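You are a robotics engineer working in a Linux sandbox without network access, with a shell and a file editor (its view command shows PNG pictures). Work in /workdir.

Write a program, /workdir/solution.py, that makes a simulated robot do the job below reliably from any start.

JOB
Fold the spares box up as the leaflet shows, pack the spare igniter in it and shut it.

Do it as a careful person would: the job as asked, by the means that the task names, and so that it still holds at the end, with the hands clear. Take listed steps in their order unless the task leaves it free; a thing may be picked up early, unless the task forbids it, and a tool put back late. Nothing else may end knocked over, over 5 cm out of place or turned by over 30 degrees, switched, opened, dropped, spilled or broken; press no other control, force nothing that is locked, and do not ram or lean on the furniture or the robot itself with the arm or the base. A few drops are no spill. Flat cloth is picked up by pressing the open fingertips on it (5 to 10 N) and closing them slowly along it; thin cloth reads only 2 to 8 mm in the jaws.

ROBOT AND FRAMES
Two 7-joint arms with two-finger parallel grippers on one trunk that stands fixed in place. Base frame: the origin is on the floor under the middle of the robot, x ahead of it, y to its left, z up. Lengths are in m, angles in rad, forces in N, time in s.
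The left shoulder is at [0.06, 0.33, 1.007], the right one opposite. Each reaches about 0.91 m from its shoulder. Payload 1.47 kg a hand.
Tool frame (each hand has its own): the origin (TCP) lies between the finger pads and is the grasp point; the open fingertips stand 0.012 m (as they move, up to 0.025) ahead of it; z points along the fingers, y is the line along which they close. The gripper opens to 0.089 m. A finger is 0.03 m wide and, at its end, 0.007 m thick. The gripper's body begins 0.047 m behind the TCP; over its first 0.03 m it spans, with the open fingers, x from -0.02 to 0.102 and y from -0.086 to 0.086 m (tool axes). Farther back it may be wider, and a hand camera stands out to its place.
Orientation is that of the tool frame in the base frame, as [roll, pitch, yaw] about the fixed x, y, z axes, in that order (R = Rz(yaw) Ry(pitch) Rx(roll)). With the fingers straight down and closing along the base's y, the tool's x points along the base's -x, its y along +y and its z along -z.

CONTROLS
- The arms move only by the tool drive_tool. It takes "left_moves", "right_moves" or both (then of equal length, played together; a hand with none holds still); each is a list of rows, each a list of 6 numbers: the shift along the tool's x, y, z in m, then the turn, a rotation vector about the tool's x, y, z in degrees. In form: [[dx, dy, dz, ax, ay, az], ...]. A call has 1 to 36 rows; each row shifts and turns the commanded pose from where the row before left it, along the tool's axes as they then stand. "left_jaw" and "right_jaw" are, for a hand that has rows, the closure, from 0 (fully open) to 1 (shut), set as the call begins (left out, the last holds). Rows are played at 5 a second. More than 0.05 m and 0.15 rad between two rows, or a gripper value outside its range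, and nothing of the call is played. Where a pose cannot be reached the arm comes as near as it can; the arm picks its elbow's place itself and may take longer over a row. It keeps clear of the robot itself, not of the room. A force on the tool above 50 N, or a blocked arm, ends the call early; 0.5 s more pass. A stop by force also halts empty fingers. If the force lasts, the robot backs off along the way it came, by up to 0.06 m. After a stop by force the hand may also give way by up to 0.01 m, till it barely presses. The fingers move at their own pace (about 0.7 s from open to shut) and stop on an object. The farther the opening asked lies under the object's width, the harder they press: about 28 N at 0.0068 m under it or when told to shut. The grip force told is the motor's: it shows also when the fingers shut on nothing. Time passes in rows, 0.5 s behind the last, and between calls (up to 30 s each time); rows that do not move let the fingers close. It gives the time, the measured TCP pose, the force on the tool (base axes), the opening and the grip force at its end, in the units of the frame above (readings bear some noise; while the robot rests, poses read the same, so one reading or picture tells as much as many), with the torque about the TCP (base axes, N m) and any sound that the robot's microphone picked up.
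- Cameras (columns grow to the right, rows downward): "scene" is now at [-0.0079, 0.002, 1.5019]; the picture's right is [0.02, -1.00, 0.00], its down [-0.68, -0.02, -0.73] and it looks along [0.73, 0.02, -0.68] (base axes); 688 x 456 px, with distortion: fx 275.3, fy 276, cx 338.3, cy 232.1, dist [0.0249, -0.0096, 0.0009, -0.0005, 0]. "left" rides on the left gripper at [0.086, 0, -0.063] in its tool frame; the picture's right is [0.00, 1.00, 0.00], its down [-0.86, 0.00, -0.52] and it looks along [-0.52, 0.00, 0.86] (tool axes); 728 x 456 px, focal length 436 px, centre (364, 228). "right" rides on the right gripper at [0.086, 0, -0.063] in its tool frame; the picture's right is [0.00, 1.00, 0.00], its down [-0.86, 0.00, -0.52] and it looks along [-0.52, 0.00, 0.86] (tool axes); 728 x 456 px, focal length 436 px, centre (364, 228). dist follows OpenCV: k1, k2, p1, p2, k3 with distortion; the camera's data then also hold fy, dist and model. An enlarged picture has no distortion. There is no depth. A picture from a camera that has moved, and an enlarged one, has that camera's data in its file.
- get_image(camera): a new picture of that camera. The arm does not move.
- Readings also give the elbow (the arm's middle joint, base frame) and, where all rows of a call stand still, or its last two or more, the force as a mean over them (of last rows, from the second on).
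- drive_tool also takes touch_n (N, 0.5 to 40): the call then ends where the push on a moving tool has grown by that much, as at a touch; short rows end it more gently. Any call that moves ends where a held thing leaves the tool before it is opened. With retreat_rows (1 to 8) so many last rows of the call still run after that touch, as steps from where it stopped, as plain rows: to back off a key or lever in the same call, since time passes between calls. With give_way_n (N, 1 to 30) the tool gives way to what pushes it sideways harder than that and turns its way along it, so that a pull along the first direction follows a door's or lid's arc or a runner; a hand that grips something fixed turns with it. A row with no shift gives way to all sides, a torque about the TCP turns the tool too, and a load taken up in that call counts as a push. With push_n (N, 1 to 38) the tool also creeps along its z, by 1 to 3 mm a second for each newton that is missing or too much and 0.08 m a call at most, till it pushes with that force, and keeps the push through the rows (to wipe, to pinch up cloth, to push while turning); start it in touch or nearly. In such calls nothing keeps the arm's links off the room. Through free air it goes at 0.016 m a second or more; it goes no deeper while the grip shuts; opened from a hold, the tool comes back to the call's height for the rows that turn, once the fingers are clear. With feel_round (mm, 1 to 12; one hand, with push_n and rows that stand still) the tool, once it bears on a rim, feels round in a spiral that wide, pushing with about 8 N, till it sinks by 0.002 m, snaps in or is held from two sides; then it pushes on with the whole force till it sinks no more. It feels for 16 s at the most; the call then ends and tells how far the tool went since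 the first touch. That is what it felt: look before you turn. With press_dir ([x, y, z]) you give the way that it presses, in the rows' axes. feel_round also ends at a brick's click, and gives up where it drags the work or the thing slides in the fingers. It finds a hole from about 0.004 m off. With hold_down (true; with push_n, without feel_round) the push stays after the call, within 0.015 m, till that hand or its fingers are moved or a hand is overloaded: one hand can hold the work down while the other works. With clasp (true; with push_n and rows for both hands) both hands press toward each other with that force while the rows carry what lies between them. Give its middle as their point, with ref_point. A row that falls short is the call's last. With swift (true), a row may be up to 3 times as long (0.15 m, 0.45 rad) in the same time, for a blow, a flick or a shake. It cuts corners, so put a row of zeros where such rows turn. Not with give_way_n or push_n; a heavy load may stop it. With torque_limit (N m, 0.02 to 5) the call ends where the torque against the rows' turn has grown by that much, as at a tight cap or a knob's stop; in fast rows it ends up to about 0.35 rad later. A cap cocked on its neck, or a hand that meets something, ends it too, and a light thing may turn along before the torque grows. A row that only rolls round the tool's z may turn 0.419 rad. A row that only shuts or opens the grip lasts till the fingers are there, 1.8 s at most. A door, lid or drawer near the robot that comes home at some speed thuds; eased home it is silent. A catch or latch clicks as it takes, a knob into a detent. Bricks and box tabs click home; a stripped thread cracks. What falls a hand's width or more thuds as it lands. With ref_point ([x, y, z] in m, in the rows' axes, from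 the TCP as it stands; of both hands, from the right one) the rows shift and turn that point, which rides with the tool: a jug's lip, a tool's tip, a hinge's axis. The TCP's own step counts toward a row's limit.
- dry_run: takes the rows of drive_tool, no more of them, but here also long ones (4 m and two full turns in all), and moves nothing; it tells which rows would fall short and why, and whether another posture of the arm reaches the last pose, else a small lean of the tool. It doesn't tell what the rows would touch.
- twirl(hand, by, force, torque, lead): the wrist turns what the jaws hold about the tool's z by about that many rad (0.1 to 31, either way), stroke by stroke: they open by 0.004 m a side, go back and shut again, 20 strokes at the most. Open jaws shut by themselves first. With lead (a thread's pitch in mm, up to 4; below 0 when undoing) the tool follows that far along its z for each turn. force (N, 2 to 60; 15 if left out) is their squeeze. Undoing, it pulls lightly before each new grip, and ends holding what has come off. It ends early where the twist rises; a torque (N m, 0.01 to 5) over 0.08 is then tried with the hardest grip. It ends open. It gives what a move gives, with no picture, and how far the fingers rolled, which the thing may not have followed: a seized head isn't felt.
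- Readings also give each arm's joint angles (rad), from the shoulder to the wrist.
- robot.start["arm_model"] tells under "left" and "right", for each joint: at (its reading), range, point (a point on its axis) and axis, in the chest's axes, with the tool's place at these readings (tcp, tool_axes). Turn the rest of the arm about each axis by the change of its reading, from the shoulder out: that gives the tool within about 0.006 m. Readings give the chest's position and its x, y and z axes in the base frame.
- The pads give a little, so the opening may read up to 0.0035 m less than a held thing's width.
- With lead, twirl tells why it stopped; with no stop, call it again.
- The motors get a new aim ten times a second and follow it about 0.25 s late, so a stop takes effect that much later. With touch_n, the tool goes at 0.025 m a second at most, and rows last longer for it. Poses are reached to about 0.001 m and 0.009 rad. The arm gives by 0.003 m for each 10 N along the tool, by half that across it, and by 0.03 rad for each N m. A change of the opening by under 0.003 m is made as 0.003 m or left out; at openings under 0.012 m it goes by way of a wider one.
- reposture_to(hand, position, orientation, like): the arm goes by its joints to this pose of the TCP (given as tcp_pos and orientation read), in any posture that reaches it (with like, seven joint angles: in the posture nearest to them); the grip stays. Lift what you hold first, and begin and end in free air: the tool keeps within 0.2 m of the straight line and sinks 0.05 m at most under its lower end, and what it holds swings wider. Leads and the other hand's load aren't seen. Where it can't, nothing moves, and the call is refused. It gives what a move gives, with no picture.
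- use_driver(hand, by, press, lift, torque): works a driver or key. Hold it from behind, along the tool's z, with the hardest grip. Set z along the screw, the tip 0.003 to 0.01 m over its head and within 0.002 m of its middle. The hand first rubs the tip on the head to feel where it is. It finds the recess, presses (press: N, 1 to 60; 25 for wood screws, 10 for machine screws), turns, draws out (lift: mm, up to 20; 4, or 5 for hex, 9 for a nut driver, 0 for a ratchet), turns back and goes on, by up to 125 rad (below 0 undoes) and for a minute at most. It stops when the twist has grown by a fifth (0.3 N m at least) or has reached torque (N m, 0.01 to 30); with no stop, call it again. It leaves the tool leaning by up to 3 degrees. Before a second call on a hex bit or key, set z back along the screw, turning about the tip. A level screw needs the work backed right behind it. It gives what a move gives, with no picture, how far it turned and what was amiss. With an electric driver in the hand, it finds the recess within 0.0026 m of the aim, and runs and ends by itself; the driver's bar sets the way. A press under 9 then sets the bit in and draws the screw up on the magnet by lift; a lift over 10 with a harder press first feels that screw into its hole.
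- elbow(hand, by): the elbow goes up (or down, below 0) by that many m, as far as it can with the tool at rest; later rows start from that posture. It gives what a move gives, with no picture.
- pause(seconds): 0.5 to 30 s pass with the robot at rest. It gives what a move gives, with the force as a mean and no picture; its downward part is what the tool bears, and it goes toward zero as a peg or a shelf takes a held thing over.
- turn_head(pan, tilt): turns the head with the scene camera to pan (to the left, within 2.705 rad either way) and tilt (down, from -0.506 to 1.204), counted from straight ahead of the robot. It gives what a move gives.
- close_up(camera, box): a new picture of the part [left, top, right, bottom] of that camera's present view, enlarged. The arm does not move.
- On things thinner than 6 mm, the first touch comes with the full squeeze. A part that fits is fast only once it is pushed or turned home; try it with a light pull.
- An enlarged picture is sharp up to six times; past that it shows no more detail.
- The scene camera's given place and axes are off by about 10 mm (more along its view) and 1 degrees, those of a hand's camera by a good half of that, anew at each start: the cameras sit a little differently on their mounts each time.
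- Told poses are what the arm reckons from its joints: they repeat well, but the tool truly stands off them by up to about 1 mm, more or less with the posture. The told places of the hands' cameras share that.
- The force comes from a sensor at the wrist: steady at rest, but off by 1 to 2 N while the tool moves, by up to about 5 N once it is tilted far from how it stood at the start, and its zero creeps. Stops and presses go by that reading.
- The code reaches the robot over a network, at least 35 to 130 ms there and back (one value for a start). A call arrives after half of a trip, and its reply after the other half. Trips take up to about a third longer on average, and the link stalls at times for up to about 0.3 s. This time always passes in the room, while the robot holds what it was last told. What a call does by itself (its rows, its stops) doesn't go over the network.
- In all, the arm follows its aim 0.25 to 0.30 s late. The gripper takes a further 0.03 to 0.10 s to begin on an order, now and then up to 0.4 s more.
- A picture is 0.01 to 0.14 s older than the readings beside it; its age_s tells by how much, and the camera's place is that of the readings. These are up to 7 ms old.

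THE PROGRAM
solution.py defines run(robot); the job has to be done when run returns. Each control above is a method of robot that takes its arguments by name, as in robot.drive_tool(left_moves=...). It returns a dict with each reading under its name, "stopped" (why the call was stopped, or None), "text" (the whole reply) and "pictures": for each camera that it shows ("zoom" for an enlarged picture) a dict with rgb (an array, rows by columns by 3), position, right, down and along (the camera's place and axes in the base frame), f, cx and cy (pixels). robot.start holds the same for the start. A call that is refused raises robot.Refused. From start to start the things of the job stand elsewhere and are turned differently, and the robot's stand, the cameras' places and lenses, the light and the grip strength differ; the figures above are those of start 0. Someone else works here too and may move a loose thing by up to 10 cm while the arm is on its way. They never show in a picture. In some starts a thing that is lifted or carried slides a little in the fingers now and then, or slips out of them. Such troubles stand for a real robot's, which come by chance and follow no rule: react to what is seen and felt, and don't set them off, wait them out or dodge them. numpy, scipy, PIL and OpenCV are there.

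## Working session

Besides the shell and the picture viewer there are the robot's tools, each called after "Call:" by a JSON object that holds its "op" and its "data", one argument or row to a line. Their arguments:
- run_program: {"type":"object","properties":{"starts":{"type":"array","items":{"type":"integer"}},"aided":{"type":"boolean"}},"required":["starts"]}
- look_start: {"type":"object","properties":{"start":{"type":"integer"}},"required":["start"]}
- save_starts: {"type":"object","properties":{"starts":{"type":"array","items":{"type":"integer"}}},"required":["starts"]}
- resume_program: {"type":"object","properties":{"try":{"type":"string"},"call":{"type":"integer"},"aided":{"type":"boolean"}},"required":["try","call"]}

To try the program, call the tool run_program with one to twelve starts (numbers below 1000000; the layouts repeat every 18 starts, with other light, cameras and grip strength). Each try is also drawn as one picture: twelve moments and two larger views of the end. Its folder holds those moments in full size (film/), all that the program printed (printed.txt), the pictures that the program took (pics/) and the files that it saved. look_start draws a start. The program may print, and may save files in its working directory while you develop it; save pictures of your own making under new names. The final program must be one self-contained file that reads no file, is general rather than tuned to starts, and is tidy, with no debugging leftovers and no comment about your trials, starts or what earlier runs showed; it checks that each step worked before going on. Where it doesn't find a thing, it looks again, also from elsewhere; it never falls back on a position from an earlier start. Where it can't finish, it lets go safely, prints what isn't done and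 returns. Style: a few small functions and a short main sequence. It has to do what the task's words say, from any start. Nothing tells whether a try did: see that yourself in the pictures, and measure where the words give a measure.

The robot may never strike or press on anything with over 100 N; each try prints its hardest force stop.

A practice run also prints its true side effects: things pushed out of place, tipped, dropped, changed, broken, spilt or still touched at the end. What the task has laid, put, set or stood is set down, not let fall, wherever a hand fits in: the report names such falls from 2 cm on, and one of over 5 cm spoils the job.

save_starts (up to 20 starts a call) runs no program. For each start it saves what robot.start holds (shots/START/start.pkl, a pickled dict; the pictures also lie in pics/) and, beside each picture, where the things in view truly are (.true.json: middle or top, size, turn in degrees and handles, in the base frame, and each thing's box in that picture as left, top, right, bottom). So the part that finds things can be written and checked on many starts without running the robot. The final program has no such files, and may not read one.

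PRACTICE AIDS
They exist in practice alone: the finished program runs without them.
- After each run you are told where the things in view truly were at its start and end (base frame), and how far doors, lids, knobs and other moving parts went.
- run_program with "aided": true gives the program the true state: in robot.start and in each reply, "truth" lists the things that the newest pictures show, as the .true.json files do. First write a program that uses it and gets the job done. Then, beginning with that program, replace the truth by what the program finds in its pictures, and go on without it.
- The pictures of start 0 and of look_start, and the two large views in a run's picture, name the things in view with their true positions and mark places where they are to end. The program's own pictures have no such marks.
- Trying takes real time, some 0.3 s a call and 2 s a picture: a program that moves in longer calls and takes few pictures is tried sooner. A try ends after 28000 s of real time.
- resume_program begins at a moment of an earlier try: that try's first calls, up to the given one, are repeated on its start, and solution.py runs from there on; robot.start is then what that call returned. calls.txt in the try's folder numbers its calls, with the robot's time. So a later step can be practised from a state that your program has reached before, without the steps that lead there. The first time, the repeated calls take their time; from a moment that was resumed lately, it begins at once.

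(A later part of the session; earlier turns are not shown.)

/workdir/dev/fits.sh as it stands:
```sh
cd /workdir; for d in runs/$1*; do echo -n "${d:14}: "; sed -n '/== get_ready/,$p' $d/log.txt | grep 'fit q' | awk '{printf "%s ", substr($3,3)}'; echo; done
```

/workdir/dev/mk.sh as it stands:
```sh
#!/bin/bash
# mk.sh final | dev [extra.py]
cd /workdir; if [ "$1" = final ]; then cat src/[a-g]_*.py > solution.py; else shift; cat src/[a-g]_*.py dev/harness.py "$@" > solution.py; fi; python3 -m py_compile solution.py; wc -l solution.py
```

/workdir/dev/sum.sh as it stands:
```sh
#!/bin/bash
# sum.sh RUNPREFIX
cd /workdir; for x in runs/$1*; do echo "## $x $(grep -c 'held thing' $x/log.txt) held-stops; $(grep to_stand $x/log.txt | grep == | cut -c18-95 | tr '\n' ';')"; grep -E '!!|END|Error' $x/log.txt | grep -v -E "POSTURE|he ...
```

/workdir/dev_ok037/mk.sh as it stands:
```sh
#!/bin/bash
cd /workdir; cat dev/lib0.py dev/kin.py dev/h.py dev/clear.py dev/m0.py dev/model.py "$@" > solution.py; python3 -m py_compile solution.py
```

```bash
cd /workdir && dev/sum.sh 087; bash dev/fits.sh 087; grep -h "igniter .*err" runs/087*/log.txt | awk '{$1=$1};1' | tr '\n' ';'; echo; rm -rf src_087; cp -r src src_087; dev/mk.sh final; diff <(cat src_079/[a-g]_*.py) solution.py; python3 -m pyflakes solution.py 2>&1 | head
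```

```text
## runs/087_start2009 1 held-stops; call 109 t 203 err [ 1.  -0.1 -0.9] 0.4 [433.  -98.1 739.9] q;
  !!NEAR 343 leaflet 4 left ['fold_wings_and_flap', 'fold_wing', 'go']
  !!NEAR 348 leaflet 10 left ['w', 'fold_wings_and_flap', 'go']
END 401 
## runs/087_start2049 1 held-stops; call 94 t 173 err [-0.6 -0.  -0.9] -0.1 [381.4  30.  739.9] q;
END 378 
## runs/087_start3003 3 held-stops; call 107 t 196 err [ 0.3 -1.6 -0.8] -0.4 [382.3  29.4 740. ] q;
  !!TROUBLE 366 play the right hand lost its hold
END 418 
## runs/087_start3047 2 held-stops; call 114 t 207 err [-3.2 -1.1 -0.6] 0.1 [478.8  29.9 740.2] q;
END 413 
## runs/087_start5010 2 held-stops; call 99 t 174 err [ 0.6 -0.4 -0.8] 0.2 [482.6  30.6 740. ] q;
END 390 
## runs/087_start5017 2 held-stops; call 99 t 181 err [-1.8 -1.  -0.4] 0.0 [531.2 -35.  740.4] q;
END 389 
2009: 95 98 96 96 94 94 95 98 98 96 98 98 97 96 96 95 96 98 98 97 98 98 97 98 99 98 
2049: 88 97 94 96 98 96 98 98 99 98 97 96 96 99 98 98 96 94 94 95 93 95 94 94 98 96 
3003: 93 95 93 94 98 91 95 96 97 94 95 96 95 99 97 99 96 96 96 96 96 96 97 96 97 95 98 98 
3047: 92 96 95 95 97 93 94 93 96 93 93 93 95 97 97 97 96 94 94 89 91 90 91 89 97 96 
5010: 95 97 98 96 96 98 97 99 99 98 98 98 97 97 98 98 98 95 95 99 96 97 98 98 98 97 
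5017: 87 94 97 96 99 97 93 95 97 98 94 95 96 96 95 97 94 99 99 97 97 96 97 96 97 97 
igniter 25 [ 649.1 -222.2] err [ 1.1 -1.2] 1;igniter 39 [ 519.9 -161.6] err [-2.1 -1.6] 0;igniter 53 [580.5 409.8] err [-2.5 0.8] 0;== park_igniter call 53 t 106 err [0.3 0. 0.1] -0.3 [449.3 187. 739.9] q;igniter 359 [580.6 409.8] err [-2.4 0.8] 0;igniter 375 [ 433.9 -105.8] err [ 1.9 -1.8] 0;igniter 25 [ 506.2 -186.8] err [0.2 3.2] 1;igniter 39 [ 511.6 -268.2] err [-1.4 0.8] 0;== park_igniter call 39 t 79 err [-0.3 1. 0.1] -0.4 [393.7 3. 739.9] q;igniter 336 [ 511.7 -268.5] err [-1.3 0.5] 1;igniter 352 [376. 29.] err [-0. -0.] 0;igniter 25 [ 506.4 -188.5] err [0.4 1.5] 0;igniter 39 [ 509.4 -270.5] err [-1.6 -0.5] 0;== park_igniter call 39 t 79 err [ 0.5 -0.3 0.2] -0.6 [394.5 1.7 740. ] q;igniter 349 [ 509.3 -270.5] err [-1.7 -0.5] 0;igniter 376 [ 393. -210.3] err [-2. -1.3] 0;igniter 392 [382.3 23.8] err [ 0.3 -1.2] 0;igniter 25 [653.5 -81.5] err [-3.5 -3.5] 0;igniter 39 [ 647.1 -271.6] err [-6.9 -2.6] 0;== park_igniter call 39 t 80 err [-0.8 -1. 0.4] 0.0 [608.2 179. 740.2] q;igniter 371 [ 647. -271.6] err [-7. -2.6] 0;igniter 387 [476. 27.] err [-1. -1.] 1;igniter 25 [ 652.5 -212.5] err [2.5 1.5] 1;igniter 39 [ 648.8 -268.9] err [0.8 2.1] 1;== park_igniter call 39 t 77 err [ 0.5 -0.1 0.2] 0.2 [509.5 23.9 740. ] q;igniter 348 [ 648.7 -268.9] err [0.7 2.1] 1;igniter 364 [487.8 31.3] err [3.8 0.3] 1;igniter 25 [ 669.1 -257.6] err [-0.9 -2.6] 0;igniter 39 [ 669.4 -331.9] err [-3.6 -1.9] 0;== park_igniter call 39 t 81 err [-1.7 -0. 0.6] -0.1 [585.3 12. 740.4] q;igniter 347 [ 669.4 -332. ] err [-3.6 -2. ] 0;igniter 363 [528.6 -33.4] err [ 2.6 -1.4] 0;
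1360 solution.py
166a167
> MAT_TINT = np.array([0.53, 1, 0.79])        # red, green and blue of the bench mat in plain light
192a194,203
> def balanced(rgb):
>     """A picture without its colour cast, judged by the mat: the greenest of the large things in it."""
>     pixels = cv2.resize(rgb, None, fx=0.125, fy=0.125, interpolation=cv2.INTER_AREA).reshape(-1, 3) + 0.5
>     greenness = np.log(pixels + 0.1 * pixels.mean()) @ [-1, 2, -1]
>     mat = pixels[greenness > np.percentile(greenness, 96) - 0.2]
>     plain = (rgb * MAT_TINT / np.median(mat / mat[:, 1:2], axis=0)).astype("f4")
>     overexposed = rgb >= 250
>     return np.where(overexposed, plain.max(axis=2, keepdims=True), plain)
> 
> 
208c219
<         flat = cv2.warpPerspective(picture["rgb"], lens @ camera[:3, :3].T @ grid, MAP_CELLS[::-1],
---
>         flat = cv2.warpPerspective(balanced(picture["rgb"]), lens @ camera[:3, :3].T @ grid, MAP_CELLS[::-1],
210c221
<         red, green, blue = cv2.split(cv2.GaussianBlur(flat.astype("f4"), (0, 0), 1))
---
>         red, green, blue = cv2.split(cv2.GaussianBlur(flat, (0, 0), 1))
245,247c256,259
<     def misses(self, faces):
<         """How far (mm) the faces' outline lies from the card's, point by point."""
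<         return sample(self.outside, self.cells(np.vstack(faces)[self.rim(faces)]))
---
>     def share(self, faces):
>         """How much of the faces' visible outline lies on the card's."""
>         miss = sample(self.outside, self.cells(np.vstack(faces)[self.rim(faces)]))
>         return np.count_nonzero(np.abs(miss) < 3) / max(len(miss), 80)
293,294c305
<     miss = view.misses(box_faces(box, angles))
<     return box, angles, np.count_nonzero(np.abs(miss) < 3) / max(len(miss), 80)
---
>     return box, angles, view.share(box_faces(box, angles))
303c314
<     """The flat blank's true place, and the motion that corrects the scene camera, which sees it at box.
---
>     """The flat blank's true place, the motion that corrects the scene camera, and how well the views fit.
305c316,317
<     The hand's camera has seen the blank from opposite sides, which cancels the error of its mount.
---
>     The scene camera sees the blank at box. The hand's camera has seen it from opposite sides,
>     which cancels the error of its mount.
317a330
>     share = min(view.share(faces) for view, faces in zip(hand_views, from_hand(change)))
319c332
<     return true_box, true_box @ np.linalg.inv(slip(scene_view.camera, change) @ box)
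---
>     return true_box, true_box @ np.linalg.inv(slip(scene_view.camera, change) @ box), share
709c722
<         if share > 0.5:
---
>         if share > 0.4:
730,733c743,747
<         if share > 0.5 and np.linalg.norm(box[:2, 3] - job.box[:2, 3]) < 0.015:
<             job.box, correction = align_cameras(views, scene, box)
<             job.correction = correction @ job.correction
<             return
---
>         if share > 0.4 and np.linalg.norm(box[:2, 3] - job.box[:2, 3]) < 0.015:
>             box, correction, share = align_cameras(views, scene, box)
>             if share > 0.6:
>                 job.box, job.correction = box, correction @ job.correction
>                 return
735c749
<     raise Trouble("the blank did not lie still")
---
>     raise Trouble("the cameras do not agree on where the blank lies")
python3.13: No module named pyflakes
```

Call:
{"op": "run_program", "data": {
  "starts": [7000,7001,7002,7003,7004,7005,7006,7007,7008]
}}

```text
start 7000: the program ran to its end; ended at 829 s after 387 calls; force stops 0; side effects: none; picture: runs/088_start7000/film.png
truly, at the start (base frame, m): spares box middle [0.541, 0.136, 0.741], turned 160.0 degrees; spare igniter middle [0.653, -0.193, 0.756], turned 31.0 degrees; spares box inside top [0.541, 0.135, 0.743], turned 160.0 degrees; spares box front wall middle [0.572, 0.222, 0.741], turned to -0.0 degrees (shut 90.0, open 0.0); spares box wall top middle [0.581, 0.247, 0.741], turned to -0.0 degrees (shut 90.0, open 0.0); spares box inner wall middle [0.59, 0.273, 0.741], turned to 0.0 degrees (shut 90.0, open 0.0); spares box right front ear middle [0.469, 0.261, 0.741], turned to -0.0 degrees (shut 90.0, open 0.0); spares box left lid wing middle [0.575, -0.066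, 0.741], turned to 0.0 degrees (shut 90.0, open 0.0); spares box right side middle [0.437, 0.174, 0.741], turned to 0.0 degrees (shut 90.0, open 0.0); spares box left front ear middle [0.677, 0.186, 0.741], turned to -0.0 degrees (shut 90.0, open 0.0); spares box left side middle [0.646, 0.099, 0.741], turned to 0.0 degrees (shut 90.0, open 0.0); spares box lid flap middle [0.454, -0.106, 0.741], turned to 0.0 degrees (shut 90.0, open 0.0); spares box back wall middle [0.511, 0.051, 0.741], turned to -0.0 degrees (shut 90.0, open 0.0); spares box right back ear middle [0.407, 0.089, 0.741], turned to 0.0 degrees (shut 90.0, open 0.0); spares box lid middle [0.482, -0.03, 0.741], turned to -0.0 degrees (shut 90.0, open 0.0); spares box left back ear middle [0.615, 0.014, 0.741], turned to 0.0 degrees (shut 90.0, open 0.0)
truly, at the end (base frame, m): spares box middle [0.475, -0.025, 0.741], turned -178.0 degrees; spare igniter middle [0.48, -0.024, 0.759], turned 2.0 degrees
truly, parts that move: spares box front wall turns from 90 (shut) to 0 (open) degrees: -0 at the start, -0 to 90.8 on the way, 89.4 at the end; spares box wall top turns from 90 (shut) to 0 (open) degrees: -0 at the start, -0.1 to 98.4 on the way, 88.8 at the end; spares box inner wall turns from 90 (shut) to 0 (open) degrees: 0 at the start, -0.9 to 108.9 on the way, 90.3 at the end; spares box right front ear turns from 90 (shut) to 0 (open) degrees: -0 at the start, -23.5 to 144.8 on the way, 89.6 at the end; spares box left lid wing turns from 90 (shut) to 0 (open) degrees: 0 at the start, 0 to 154.4 on the way, 91.4 at the end; spares box right side turns from 90 (shut) to 0 (open) degrees: 0 at the start, 0 to 144.5 on the way, 89.2 at the end; spares box left front ear turns from 90 (shut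) to 0 (open) degrees: -0 at the start, -26.4 to 143.9 on the way, 89.6 at the end; spares box left side turns from 90 (shut) to 0 (open) degrees: 0 at the start, 0 to 145.6 on the way, 89.2 at the end

start 7001: the program ran to its end; ended at 796 s after 369 calls; force stops 0; side effects: none; picture: runs/088_start7001/film.png
truly, at the start (base frame, m): spares box middle [0.492, 0.19, 0.741], turned -14.0 degrees; spare igniter middle [0.579, -0.12, 0.756], turned 29.0 degrees; spares box inside top [0.493, 0.192, 0.743], turned -14.0 degrees; spares box left lid wing middle [0.438, 0.388, 0.741], turned to 0.0 degrees (shut 90.0, open 0.0); spares box lid middle [0.534, 0.361, 0.741], turned to -0.0 degrees (shut 90.0, open 0.0); spares box left back ear middle [0.406, 0.304, 0.741], turned to 0.0 degrees (shut 90.0, open 0.0); spares box back wall middle [0.514, 0.278, 0.741], turned to -0.0 degrees (shut 90.0, open 0.0); spares box lid flap middle [0.554, 0.44, 0.741], turned to 0.0 degrees (shut 90.0, open 0.0); spares box right lid wing middle [0.632, 0.34, 0.741], turned to 0.0 degrees (shut 90.0, open 0.0); spares box left side middle [0.385, 0.217, 0.741], turned to -0.0 degrees (shut 90.0, open 0.0); spares box right back ear middle [0.621, 0.251, 0.741], turned to 0.0 degrees (shut 90.0, open 0.0); spares box right side middle [0.6, 0.164, 0.741], turned to -0.0 degrees (shut 90.0, open 0.0); spares box inner wall middle [0.458, 0.049, 0.741], turned to 0.0 degrees (shut 90.0, open 0.0); spares box left front ear middle [0.363, 0.127, 0.741], turned to -0.0 degrees (shut 90.0, open 0.0); spares box front wall middle [0.47, 0.102, 0.741], turned to -0.0 degrees (shut 90.0, open 0.0); spares box wall top middle [0.464, 0.075, 0.741], turned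 to -0.0 degrees (shut 90.0, open 0.0)
truly, at the end (base frame, m): spares box middle [0.49, -0.005, 0.741], turned -1.0 degrees
truly, parts that move: spares box left lid wing turns from 90 (shut) to 0 (open) degrees: 0 at the start, 0 to 155.2 on the way, 91.8 at the end; spares box lid turns from 90 (shut) to 0 (open) degrees: -0 at the start, -0.4 to 92.8 on the way, 92.8 at the end; spares box left back ear turns from 90 (shut) to 0 (open) degrees: 0 at the start, -25.8 to 144.9 on the way, 89.4 at the end; spares box back wall turns from 90 (shut) to 0 (open) degrees: -0 at the start, -0 to 90.5 on the way, 87.4 at the end; spares box lid flap turns from 90 (shut) to 0 (open) degrees: 0 at the start, -0.7 to 103.4 on the way, 86.8 at the end; spares box right lid wing turns from 90 (shut) to 0 (open) degrees: 0 at the start, 0 to 151.2 on the way, 89.6 at the end; spares box left side turns from 90 (shut) to 0 (open) degrees: -0 at the start, -0 to 145.4 on the way, 89.2 at the end; spares box right back ear turns from 90 (shut) to 0 (open) degrees: 0 at the start, -27.1 to 144.4 on the way, 89.4 at the end

start 7002: the program ran to its end; ended at 813 s after 392 calls; force stops 0; side effects: none; picture: runs/088_start7002/film.png
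truly, at the start (base frame, m): spares box middle [0.573, 0.169, 0.741], turned 28.0 degrees; spare igniter middle [0.673, -0.118, 0.756], turned 15.0 degrees; spares box inside top [0.573, 0.17, 0.743], turned 28.0 degrees; spares box back wall middle [0.531, 0.249, 0.741], turned to -0.0 degrees (shut 90.0, open 0.0); spares box left back ear middle [0.434, 0.198, 0.741], turned to 0.0 degrees (shut 90.0, open 0.0); spares box left lid wing middle [0.402, 0.281, 0.741], turned to 0.0 degrees (shut 90.0, open 0.0); spares box lid middle [0.492, 0.325, 0.741], turned to -0.0 degrees (shut 90.0, open 0.0); spares box left side middle [0.475, 0.118, 0.741], turned to 0.0 degrees (shut 90.0, open 0.0); spares box lid flap middle [0.454, 0.397, 0.741], turned to 0.0 degrees (shut 90.0, open 0.0); spares box right back ear middle [0.63, 0.3, 0.741], turned to 0.0 degrees (shut 90.0, open 0.0); spares box right lid wing middle [0.579, 0.374, 0.741], turned to 0.0 degrees (shut 90.0, open 0.0); spares box right side middle [0.672, 0.22, 0.741], turned to 0.0 degrees (shut 90.0, open 0.0); spares box front wall middle [0.615, 0.088, 0.741], turned to -0.0 degrees (shut 90.0, open 0.0); spares box left front ear middle [0.518, 0.036, 0.741], turned to -0.0 degrees (shut 90.0, open 0.0); spares box wall top middle [0.628, 0.064, 0.741], turned to -0.0 degrees (shut 90.0, open 0.0); spares box right front ear middle [0.714, 0.138, 0.741], turned to -0.0 degrees (shut 90.0, open 0.0)
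truly, at the end (base frame, m): spares box middle [0.47, 0.036, 0.741], turned -2.0 degrees; spares box inside top [0.47, 0.037, 0.743], turned -2.0 degrees; spares box left back ear middle [0.412, 0.101, 0.766], turned to 89.4 degrees (shut 90.0, open 0.0)
truly, parts that move: spares box back wall turns from 90 (shut) to 0 (open) degrees: -0 at the start, -0.1 to 90.5 on the way, 87.3 at the end; spares box left back ear turns from 90 (shut) to 0 (open) degrees: 0 at the start, -26.9 to 143.2 on the way, 89.4 at the end; spares box left lid wing turns from 90 (shut) to 0 (open) degrees: 0 at the start, 0 to 149.8 on the way, 88.6 at the end; spares box lid turns from 90 (shut) to 0 (open) degrees: -0 at the start, -0.3 to 92.7 on the way, 92.7 at the end; spares box left side turns from 90 (shut) to 0 (open) degrees: 0 at the start, 0 to 145.8 on the way, 89.2 at the end; spares box lid flap turns from 90 (shut) to 0 (open) degrees: 0 at the start, -0.6 to 100.6 on the way, 86.9 at the end; spares box right back ear turns from 90 (shut) to 0 (open) degrees: 0 at the start, -27.7 to 145.6 on the way, 89.4 at the end; spares box right lid wing turns from 90 (shut) to 0 (open) degrees: 0 at the start, 0 to 153 on the way, 90.4 at the end

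start 7003: the program ran to its end; ended at 857 s after 406 calls; force stops 0; side effects: none; picture: runs/088_start7003/film.png
truly, at the start (base frame, m): spares box middle [0.529, 0.178, 0.741], turned 47.0 degrees; spare igniter middle [0.689, -0.119, 0.756], turned 58.0 degrees; spares box inside top [0.527, 0.179, 0.743], turned 47.0 degrees; spares box lid middle [0.4, 0.298, 0.741], turned to -0.0 degrees (shut 90.0, open 0.0); spares box back wall middle [0.462, 0.24, 0.741], turned to -0.0 degrees (shut 90.0, open 0.0); spares box right lid wing middle [0.466, 0.373, 0.741], turned to 0.0 degrees (shut 90.0, open 0.0); spares box left lid wing middle [0.33, 0.227, 0.741], turned to 0.0 degrees (shut 90.0, open 0.0); spares box lid flap middle [0.341, 0.354, 0.741], turned to 0.0 degrees (shut 90.0, open 0.0); spares box right back ear middle [0.538, 0.32, 0.741], turned to 0.0 degrees (shut 90.0, open 0.0); spares box left back ear middle [0.387, 0.159, 0.741], turned to 0.0 degrees (shut 90.0, open 0.0); spares box right side middle [0.604, 0.258, 0.741], turned to -0.0 degrees (shut 90.0, open 0.0); spares box left side middle [0.453, 0.097, 0.741], turned to 0.0 degrees (shut 90.0, open 0.0); spares box front wall middle [0.595, 0.116, 0.741], turned to -0.0 degrees (shut 90.0, open 0.0); scrap tray middle [0.62, -0.9, 0.757], turned -90.0 degrees; spares box right front ear middle [0.672, 0.195, 0.741], turned to -0.0 degrees (shut 90.0, open 0.0); spares box left front ear middle [0.52, 0.034, 0.741], turned to -0.0 degrees (shut 90.0, open 0.0)
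truly, at the end (base frame, m): spares box middle [0.43, 0.027, 0.741], turned 2.0 degrees
truly, parts that move: spares box lid turns from 90 (shut) to 0 (open) degrees: -0 at the start, -0.2 to 92.7 on the way, 92.7 at the end; spares box back wall turns from 90 (shut) to 0 (open) degrees: -0 at the start, -0.1 to 90.5 on the way, 87.4 at the end; spares box right lid wing turns from 90 (shut) to 0 (open) degrees: 0 at the start, 0 to 154.8 on the way, 91.3 at the end; spares box left lid wing turns from 90 (shut) to 0 (open) degrees: 0 at the start, 0 to 155.6 on the way, 92 at the end; spares box lid flap turns from 90 (shut) to 0 (open) degrees: 0 at the start, -0.8 to 105.1 on the way, 86.9 at the end; spares box right back ear turns from 90 (shut) to 0 (open) degrees: 0 at the start, -26.9 to 147.3 on the way, 89.4 at the end; spares box left back ear turns from 90 (shut) to 0 (open) degrees: 0 at the start, -27.9 to 145.1 on the way, 89.4 at the end; spares box right side turns from 90 (shut) to 0 (open) degrees: -0 at the start, -0 to 145.8 on the way, 89.2 at the end

start 7004: the program ran to its end; ended at 899 s after 416 calls; force stops 0; side effects: none; picture: runs/088_start7004/film.png
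truly, at the start (base frame, m): spares box middle [0.428, -0.006, 0.741], turned -55.0 degrees; spare igniter middle [0.444, -0.241, 0.756], turned -78.0 degrees; spares box inside top [0.43, -0.005, 0.743], turned -55.0 degrees; spares box left back ear middle [0.439, 0.136, 0.741], turned to 0.0 degrees (shut 90.0, open 0.0); spares box left side middle [0.365, 0.085, 0.741], turned to 0.0 degrees (shut 90.0, open 0.0); spares box left lid wing middle [0.518, 0.178, 0.741], turned to 0.0 degrees (shut 90.0, open 0.0); spares box back wall middle [0.503, 0.046, 0.741], turned to -0.0 degrees (shut 90.0, open 0.0); spares box lid middle [0.573, 0.094, 0.741], turned to -0.0 degrees (shut 90.0, open 0.0); spares box left front ear middle [0.289, 0.032, 0.741], turned to -0.0 degrees (shut 90.0, open 0.0); spares box lid flap middle [0.639, 0.141, 0.741], turned to 0.0 degrees (shut 90.0, open 0.0); spares box right front ear middle [0.415, -0.15, 0.741], turned to -0.0 degrees (shut 90.0, open 0.0); spares box front wall middle [0.354, -0.058, 0.741], turned to -0.0 degrees (shut 90.0, open 0.0); spares box right back ear middle [0.565, -0.045, 0.741], turned to 0.0 degrees (shut 90.0, open 0.0); spares box right lid wing middle [0.632, 0.014, 0.741], turned to 0.0 degrees (shut 90.0, open 0.0); spares box right side middle [0.491, -0.097, 0.741], turned to 0.0 degrees (shut 90.0, open 0.0); spares box wall top middle [0.331, -0.073, 0.741], turned to -0.0 degrees (shut 90.0, open 0.0)
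truly, at the end (base frame, m): spares box middle [0.376, 0.026, 0.741], turned -2.0 degrees; spares box inside top [0.376, 0.028, 0.743], turned -2.0 degrees; spares box back wall middle [0.378, 0.094, 0.766], turned to 87.4 degrees (shut 90.0, open 0.0)
truly, parts that move: spares box left back ear turns from 90 (shut) to 0 (open) degrees: 0 at the start, -21.8 to 145.5 on the way, 89.4 at the end; spares box left side turns from 90 (shut) to 0 (open) degrees: 0 at the start, 0 to 143.9 on the way, 89.2 at the end; spares box left lid wing turns from 90 (shut) to 0 (open) degrees: 0 at the start, 0 to 153.4 on the way, 90.8 at the end; spares box back wall turns from 90 (shut) to 0 (open) degrees: -0 at the start, -0.1 to 90.5 on the way, 87.4 at the end; spares box lid turns from 90 (shut) to 0 (open) degrees: -0 at the start, -0.1 to 92.5 on the way, 92.5 at the end; spares box left front ear turns from 90 (shut) to 0 (open) degrees: -0 at the start, -21.9 to 144.2 on the way, 89.6 at the end; spares box lid flap turns from 90 (shut) to 0 (open) degrees: 0 at the start, -1 to 104.1 on the way, 87 at the end; spares box right front ear turns from 90 (shut) to 0 (open) degrees: -0 at the start, -27.9 to 144 on the way, 89.6 at the end

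start 7005: the program ran to its end; ended at 893 s after 425 calls; force stops 0; side effects: none; picture: runs/088_start7005/film.png
truly, at the start (base frame, m): spares box middle [0.478, 0.163, 0.741], turned -164.0 degrees; spare igniter middle [0.663, -0.305, 0.756], turned -169.0 degrees; spares box inside top [0.478, 0.162, 0.743], turned -164.0 degrees; spares box front wall middle [0.453, 0.251, 0.741], turned to -0.0 degrees (shut 90.0, open 0.0); spares box wall top middle [0.445, 0.277, 0.741], turned to -0.0 degrees (shut 90.0, open 0.0); spares box inner wall middle [0.437, 0.303, 0.741], turned to 0.0 degrees (shut 90.0, open 0.0); spares box left front ear middle [0.558, 0.283, 0.741], turned to -0.0 degrees (shut 90.0, open 0.0); spares box left side middle [0.584, 0.194, 0.741], turned to 0.0 degrees (shut 90.0, open 0.0); spares box right front ear middle [0.346, 0.221, 0.741], turned to -0.0 degrees (shut 90.0, open 0.0); spares box right side middle [0.372, 0.132, 0.741], turned to 0.0 degrees (shut 90.0, open 0.0); spares box back wall middle [0.503, 0.076, 0.741], turned to -0.0 degrees (shut 90.0, open 0.0); spares box right lid wing middle [0.432, -0.037, 0.741], turned to 0.0 degrees (shut 90.0, open 0.0); spares box left back ear middle [0.609, 0.108, 0.741], turned to 0.0 degrees (shut 90.0, open 0.0); spares box lid flap middle [0.55, -0.084, 0.741], turned to 0.0 degrees (shut 90.0, open 0.0); spares box right back ear middle [0.397, 0.046, 0.741], turned to 0.0 degrees (shut 90.0, open 0.0); spares box lid middle [0.527, -0.006, 0.741], turned to -0.0 degrees (shut 90.0, open 0.0)
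truly, at the end (base frame, m): spares box middle [0.42, -0.022, 0.741], turned -179.0 degrees; spare igniter middle [0.423, -0.017, 0.759], turned -179.0 degrees
truly, parts that move: spares box front wall turns from 90 (shut) to 0 (open) degrees: -0 at the start, -0 to 91.3 on the way, 89.4 at the end; spares box wall top turns from 90 (shut) to 0 (open) degrees: -0 at the start, -0.1 to 97.8 on the way, 86.7 at the end; spares box inner wall turns from 90 (shut) to 0 (open) degrees: 0 at the start, -0.8 to 110.1 on the way, 92.5 at the end; spares box left front ear turns from 90 (shut) to 0 (open) degrees: -0 at the start, -27.1 to 141.3 on the way, 89.6 at the end; spares box left side turns from 90 (shut) to 0 (open) degrees: 0 at the start, 0 to 145.8 on the way, 89.5 at the end; spares box right front ear turns from 90 (shut) to 0 (open) degrees: -0 at the start, -22.5 to 141.3 on the way, 89.6 at the end; spares box right side turns from 90 (shut) to 0 (open) degrees: 0 at the start, 0 to 144.1 on the way, 89.4 at the end; spares box back wall turns from 90 (shut) to 0 (open) degrees: -0 at the start, -0.1 to 90.5 on the way, 87.4 at the end

start 7006: the program ran to its end; ended at 831 s after 397 calls; force stops 0; side effects: none; picture: runs/088_start7006/film.png
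truly, at the start (base frame, m): spares box middle [0.537, 0.276, 0.741], turned -21.0 degrees; spare igniter middle [0.544, -0.068, 0.756], turned 88.0 degrees; spares box inside top [0.537, 0.278, 0.743], turned -21.0 degrees; spares box left lid wing middle [0.507, 0.479, 0.741], turned to 0.0 degrees (shut 90.0, open 0.0); spares box left back ear middle [0.465, 0.4, 0.741], turned to 0.0 degrees (shut 90.0, open 0.0); spares box lid middle [0.599, 0.441, 0.741], turned to -0.0 degrees (shut 90.0, open 0.0); spares box back wall middle [0.569, 0.361, 0.741], turned to -0.0 degrees (shut 90.0, open 0.0); spares box left side middle [0.433, 0.315, 0.741], turned to 0.0 degrees (shut 90.0, open 0.0); spares box lid flap middle [0.628, 0.517, 0.741], turned to 0.0 degrees (shut 90.0, open 0.0); spares box right lid wing middle [0.694, 0.408, 0.741], turned to 0.0 degrees (shut 90.0, open 0.0); spares box left front ear middle [0.401, 0.229, 0.741], turned to -0.0 degrees (shut 90.0, open 0.0); spares box right back ear middle [0.672, 0.321, 0.741], turned to 0.0 degrees (shut 90.0, open 0.0); spares box front wall middle [0.505, 0.191, 0.741], turned to -0.0 degrees (shut 90.0, open 0.0); spares box right side middle [0.64, 0.237, 0.741], turned to 0.0 degrees (shut 90.0, open 0.0); spares box wall top middle [0.495, 0.166, 0.741], turned to -0.0 degrees (shut 90.0, open 0.0); spares box inner wall middle [0.485, 0.14, 0.741], turned to 0.0 degrees (shut 90.0, open 0.0)
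truly, at the end (base frame, m): spares box middle [0.474, 0.027, 0.741], turned -4.0 degrees
truly, parts that move: spares box left lid wing turns from 90 (shut) to 0 (open) degrees: 0 at the start, 0 to 150.2 on the way, 88.9 at the end; spares box left back ear turns from 90 (shut) to 0 (open) degrees: 0 at the start, -27.9 to 145.2 on the way, 89.4 at the end; spares box lid turns from 90 (shut) to 0 (open) degrees: -0 at the start, -0.3 to 92.6 on the way, 92.6 at the end; spares box back wall turns from 90 (shut) to 0 (open) degrees: -0 at the start, -0.1 to 90.5 on the way, 87.3 at the end; spares box left side turns from 90 (shut) to 0 (open) degrees: 0 at the start, 0 to 146.6 on the way, 89.7 at the end; spares box lid flap turns from 90 (shut) to 0 (open) degrees: 0 at the start, -0.5 to 101.9 on the way, 87 at the end; spares box right lid wing turns from 90 (shut) to 0 (open) degrees: 0 at the start, 0 to 152 on the way, 89.7 at the end; spares box left front ear turns from 90 (shut) to 0 (open) degrees: -0 at the start, -27.9 to 143.1 on the way, 89.6 at the end

start 7007: the program ran to its end; ended at 855 s after 403 calls; force stops 0; side effects: none; picture: runs/088_start7007/film.png
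truly, at the start (base frame, m): spares box middle [0.609, 0.18, 0.741], turned 39.0 degrees; spare igniter middle [0.657, -0.078, 0.756], turned 35.0 degrees; spares box inside top [0.608, 0.181, 0.743], turned 39.0 degrees; spares box left lid wing middle [0.418, 0.255, 0.741], turned to 0.0 degrees (shut 90.0, open 0.0); spares box left back ear middle [0.466, 0.179, 0.741], turned to 0.0 degrees (shut 90.0, open 0.0); spares box left front ear middle [0.582, 0.038, 0.741], turned to -0.0 degrees (shut 90.0, open 0.0); spares box lid middle [0.497, 0.316, 0.741], turned to -0.0 degrees (shut 90.0, open 0.0); spares box back wall middle [0.551, 0.25, 0.741], turned to -0.0 degrees (shut 90.0, open 0.0); spares box lid flap middle [0.446, 0.378, 0.741], turned to 0.0 degrees (shut 90.0, open 0.0); spares box left side middle [0.523, 0.109, 0.741], turned to 0.0 degrees (shut 90.0, open 0.0); spares box right lid wing middle [0.572, 0.381, 0.741], turned to 0.0 degrees (shut 90.0, open 0.0); spares box right back ear middle [0.637, 0.319, 0.741], turned to 0.0 degrees (shut 90.0, open 0.0); spares box wall top middle [0.684, 0.088, 0.741], turned to -0.0 degrees (shut 90.0, open 0.0); spares box front wall middle [0.667, 0.109, 0.741], turned to -0.0 degrees (shut 90.0, open 0.0); spares box inner wall middle [0.701, 0.068, 0.741], turned to -0.0 degrees (shut 90.0, open 0.0); spares box right side middle [0.694, 0.25, 0.741], turned to 0.0 degrees (shut 90.0, open 0.0)
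truly, at the end (base frame, m): spares box middle [0.477, 0.028, 0.741], turned -2.0 degrees
truly, parts that move: spares box left lid wing turns from 90 (shut) to 0 (open) degrees: 0 at the start, 0 to 152.7 on the way, 90.5 at the end; spares box left back ear turns from 90 (shut) to 0 (open) degrees: 0 at the start, -27.7 to 146.1 on the way, 89.4 at the end; spares box left front ear turns from 90 (shut) to 0 (open) degrees: -0 at the start, -27.7 to 143.9 on the way, 89.6 at the end; spares box lid turns from 90 (shut) to 0 (open) degrees: -0 at the start, -0.3 to 93.4 on the way, 93.4 at the end; spares box back wall turns from 90 (shut) to 0 (open) degrees: -0 at the start, -0.1 to 90.5 on the way, 87.4 at the end; spares box lid flap turns from 90 (shut) to 0 (open) degrees: 0 at the start, -0.9 to 103 on the way, 86.3 at the end; spares box left side turns from 90 (shut) to 0 (open) degrees: 0 at the start, 0 to 146 on the way, 89.4 at the end; spares box right lid wing turns from 90 (shut) to 0 (open) degrees: 0 at the start, 0 to 154.1 on the way, 91.2 at the end

start 7008: the program ran to its end; ended at 820 s after 379 calls; force stops 0; side effects: none; picture: runs/088_start7008/film.png
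truly, at the start (base frame, m): spares box middle [0.509, 0.024, 0.741], turned -22.0 degrees; spare igniter middle [0.65, -0.214, 0.756], turned -124.0 degrees; spares box inside top [0.509, 0.025, 0.743], turned -22.0 degrees; spares box left lid wing middle [0.484, 0.227, 0.741], turned to 0.0 degrees (shut 90.0, open 0.0); spares box lid middle [0.575, 0.187, 0.741], turned to -0.0 degrees (shut 90.0, open 0.0); spares box back wall middle [0.543, 0.108, 0.741], turned to -0.0 degrees (shut 90.0, open 0.0); spares box left back ear middle [0.44, 0.149, 0.741], turned to 0.0 degrees (shut 90.0, open 0.0); spares box lid flap middle [0.606, 0.262, 0.741], turned to 0.0 degrees (shut 90.0, open 0.0); spares box inner wall middle [0.454, -0.111, 0.741], turned to 0.0 degrees (shut 90.0, open 0.0); spares box left side middle [0.406, 0.066, 0.741], turned to -0.0 degrees (shut 90.0, open 0.0); spares box right lid wing middle [0.669, 0.152, 0.741], turned to 0.0 degrees (shut 90.0, open 0.0); spares box right front ear middle [0.576, -0.104, 0.741], turned to -0.0 degrees (shut 90.0, open 0.0); spares box wall top middle [0.464, -0.086, 0.741], turned to -0.0 degrees (shut 90.0, open 0.0); spares box right back ear middle [0.645, 0.066, 0.741], turned to 0.0 degrees (shut 90.0, open 0.0); spares box front wall middle [0.474, -0.06, 0.741], turned to -0.0 degrees (shut 90.0, open 0.0); spares box right side middle [0.611, -0.018, 0.741], turned to 0.0 degrees (shut 90.0, open 0.0)
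truly, at the end (base frame, m): spares box middle [0.474, 0.03, 0.741], turned -2.0 degrees; spares box inside top [0.474, 0.031, 0.743], turned -2.0 degrees; spares box left back ear middle [0.417, 0.096, 0.766], turned to 89.4 degrees (shut 90.0, open 0.0)
truly, parts that move: spares box left lid wing turns from 90 (shut) to 0 (open) degrees: 0 at the start, 0 to 152.9 on the way, 90.4 at the end; spares box lid turns from 90 (shut) to 0 (open) degrees: -0 at the start, -0.2 to 92.7 on the way, 92.7 at the end; spares box back wall turns from 90 (shut) to 0 (open) degrees: -0 at the start, -0.1 to 90.5 on the way, 87.4 at the end; spares box left back ear turns from 90 (shut) to 0 (open) degrees: 0 at the start, -21.7 to 146 on the way, 89.4 at the end; spares box lid flap turns from 90 (shut) to 0 (open) degrees: 0 at the start, -0.7 to 104.8 on the way, 86.9 at the end; spares box inner wall turns from 90 (shut) to 0 (open) degrees: 0 at the start, -0.7 to 109.5 on the way, 91.4 at the end; spares box left side turns from 90 (shut) to 0 (open) degrees: -0 at the start, -0 to 143.9 on the way, 89.2 at the end; spares box right lid wing turns from 90 (shut) to 0 (open) degrees: 0 at the start, 0 to 153.6 on the way, 90.8 at the end
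```

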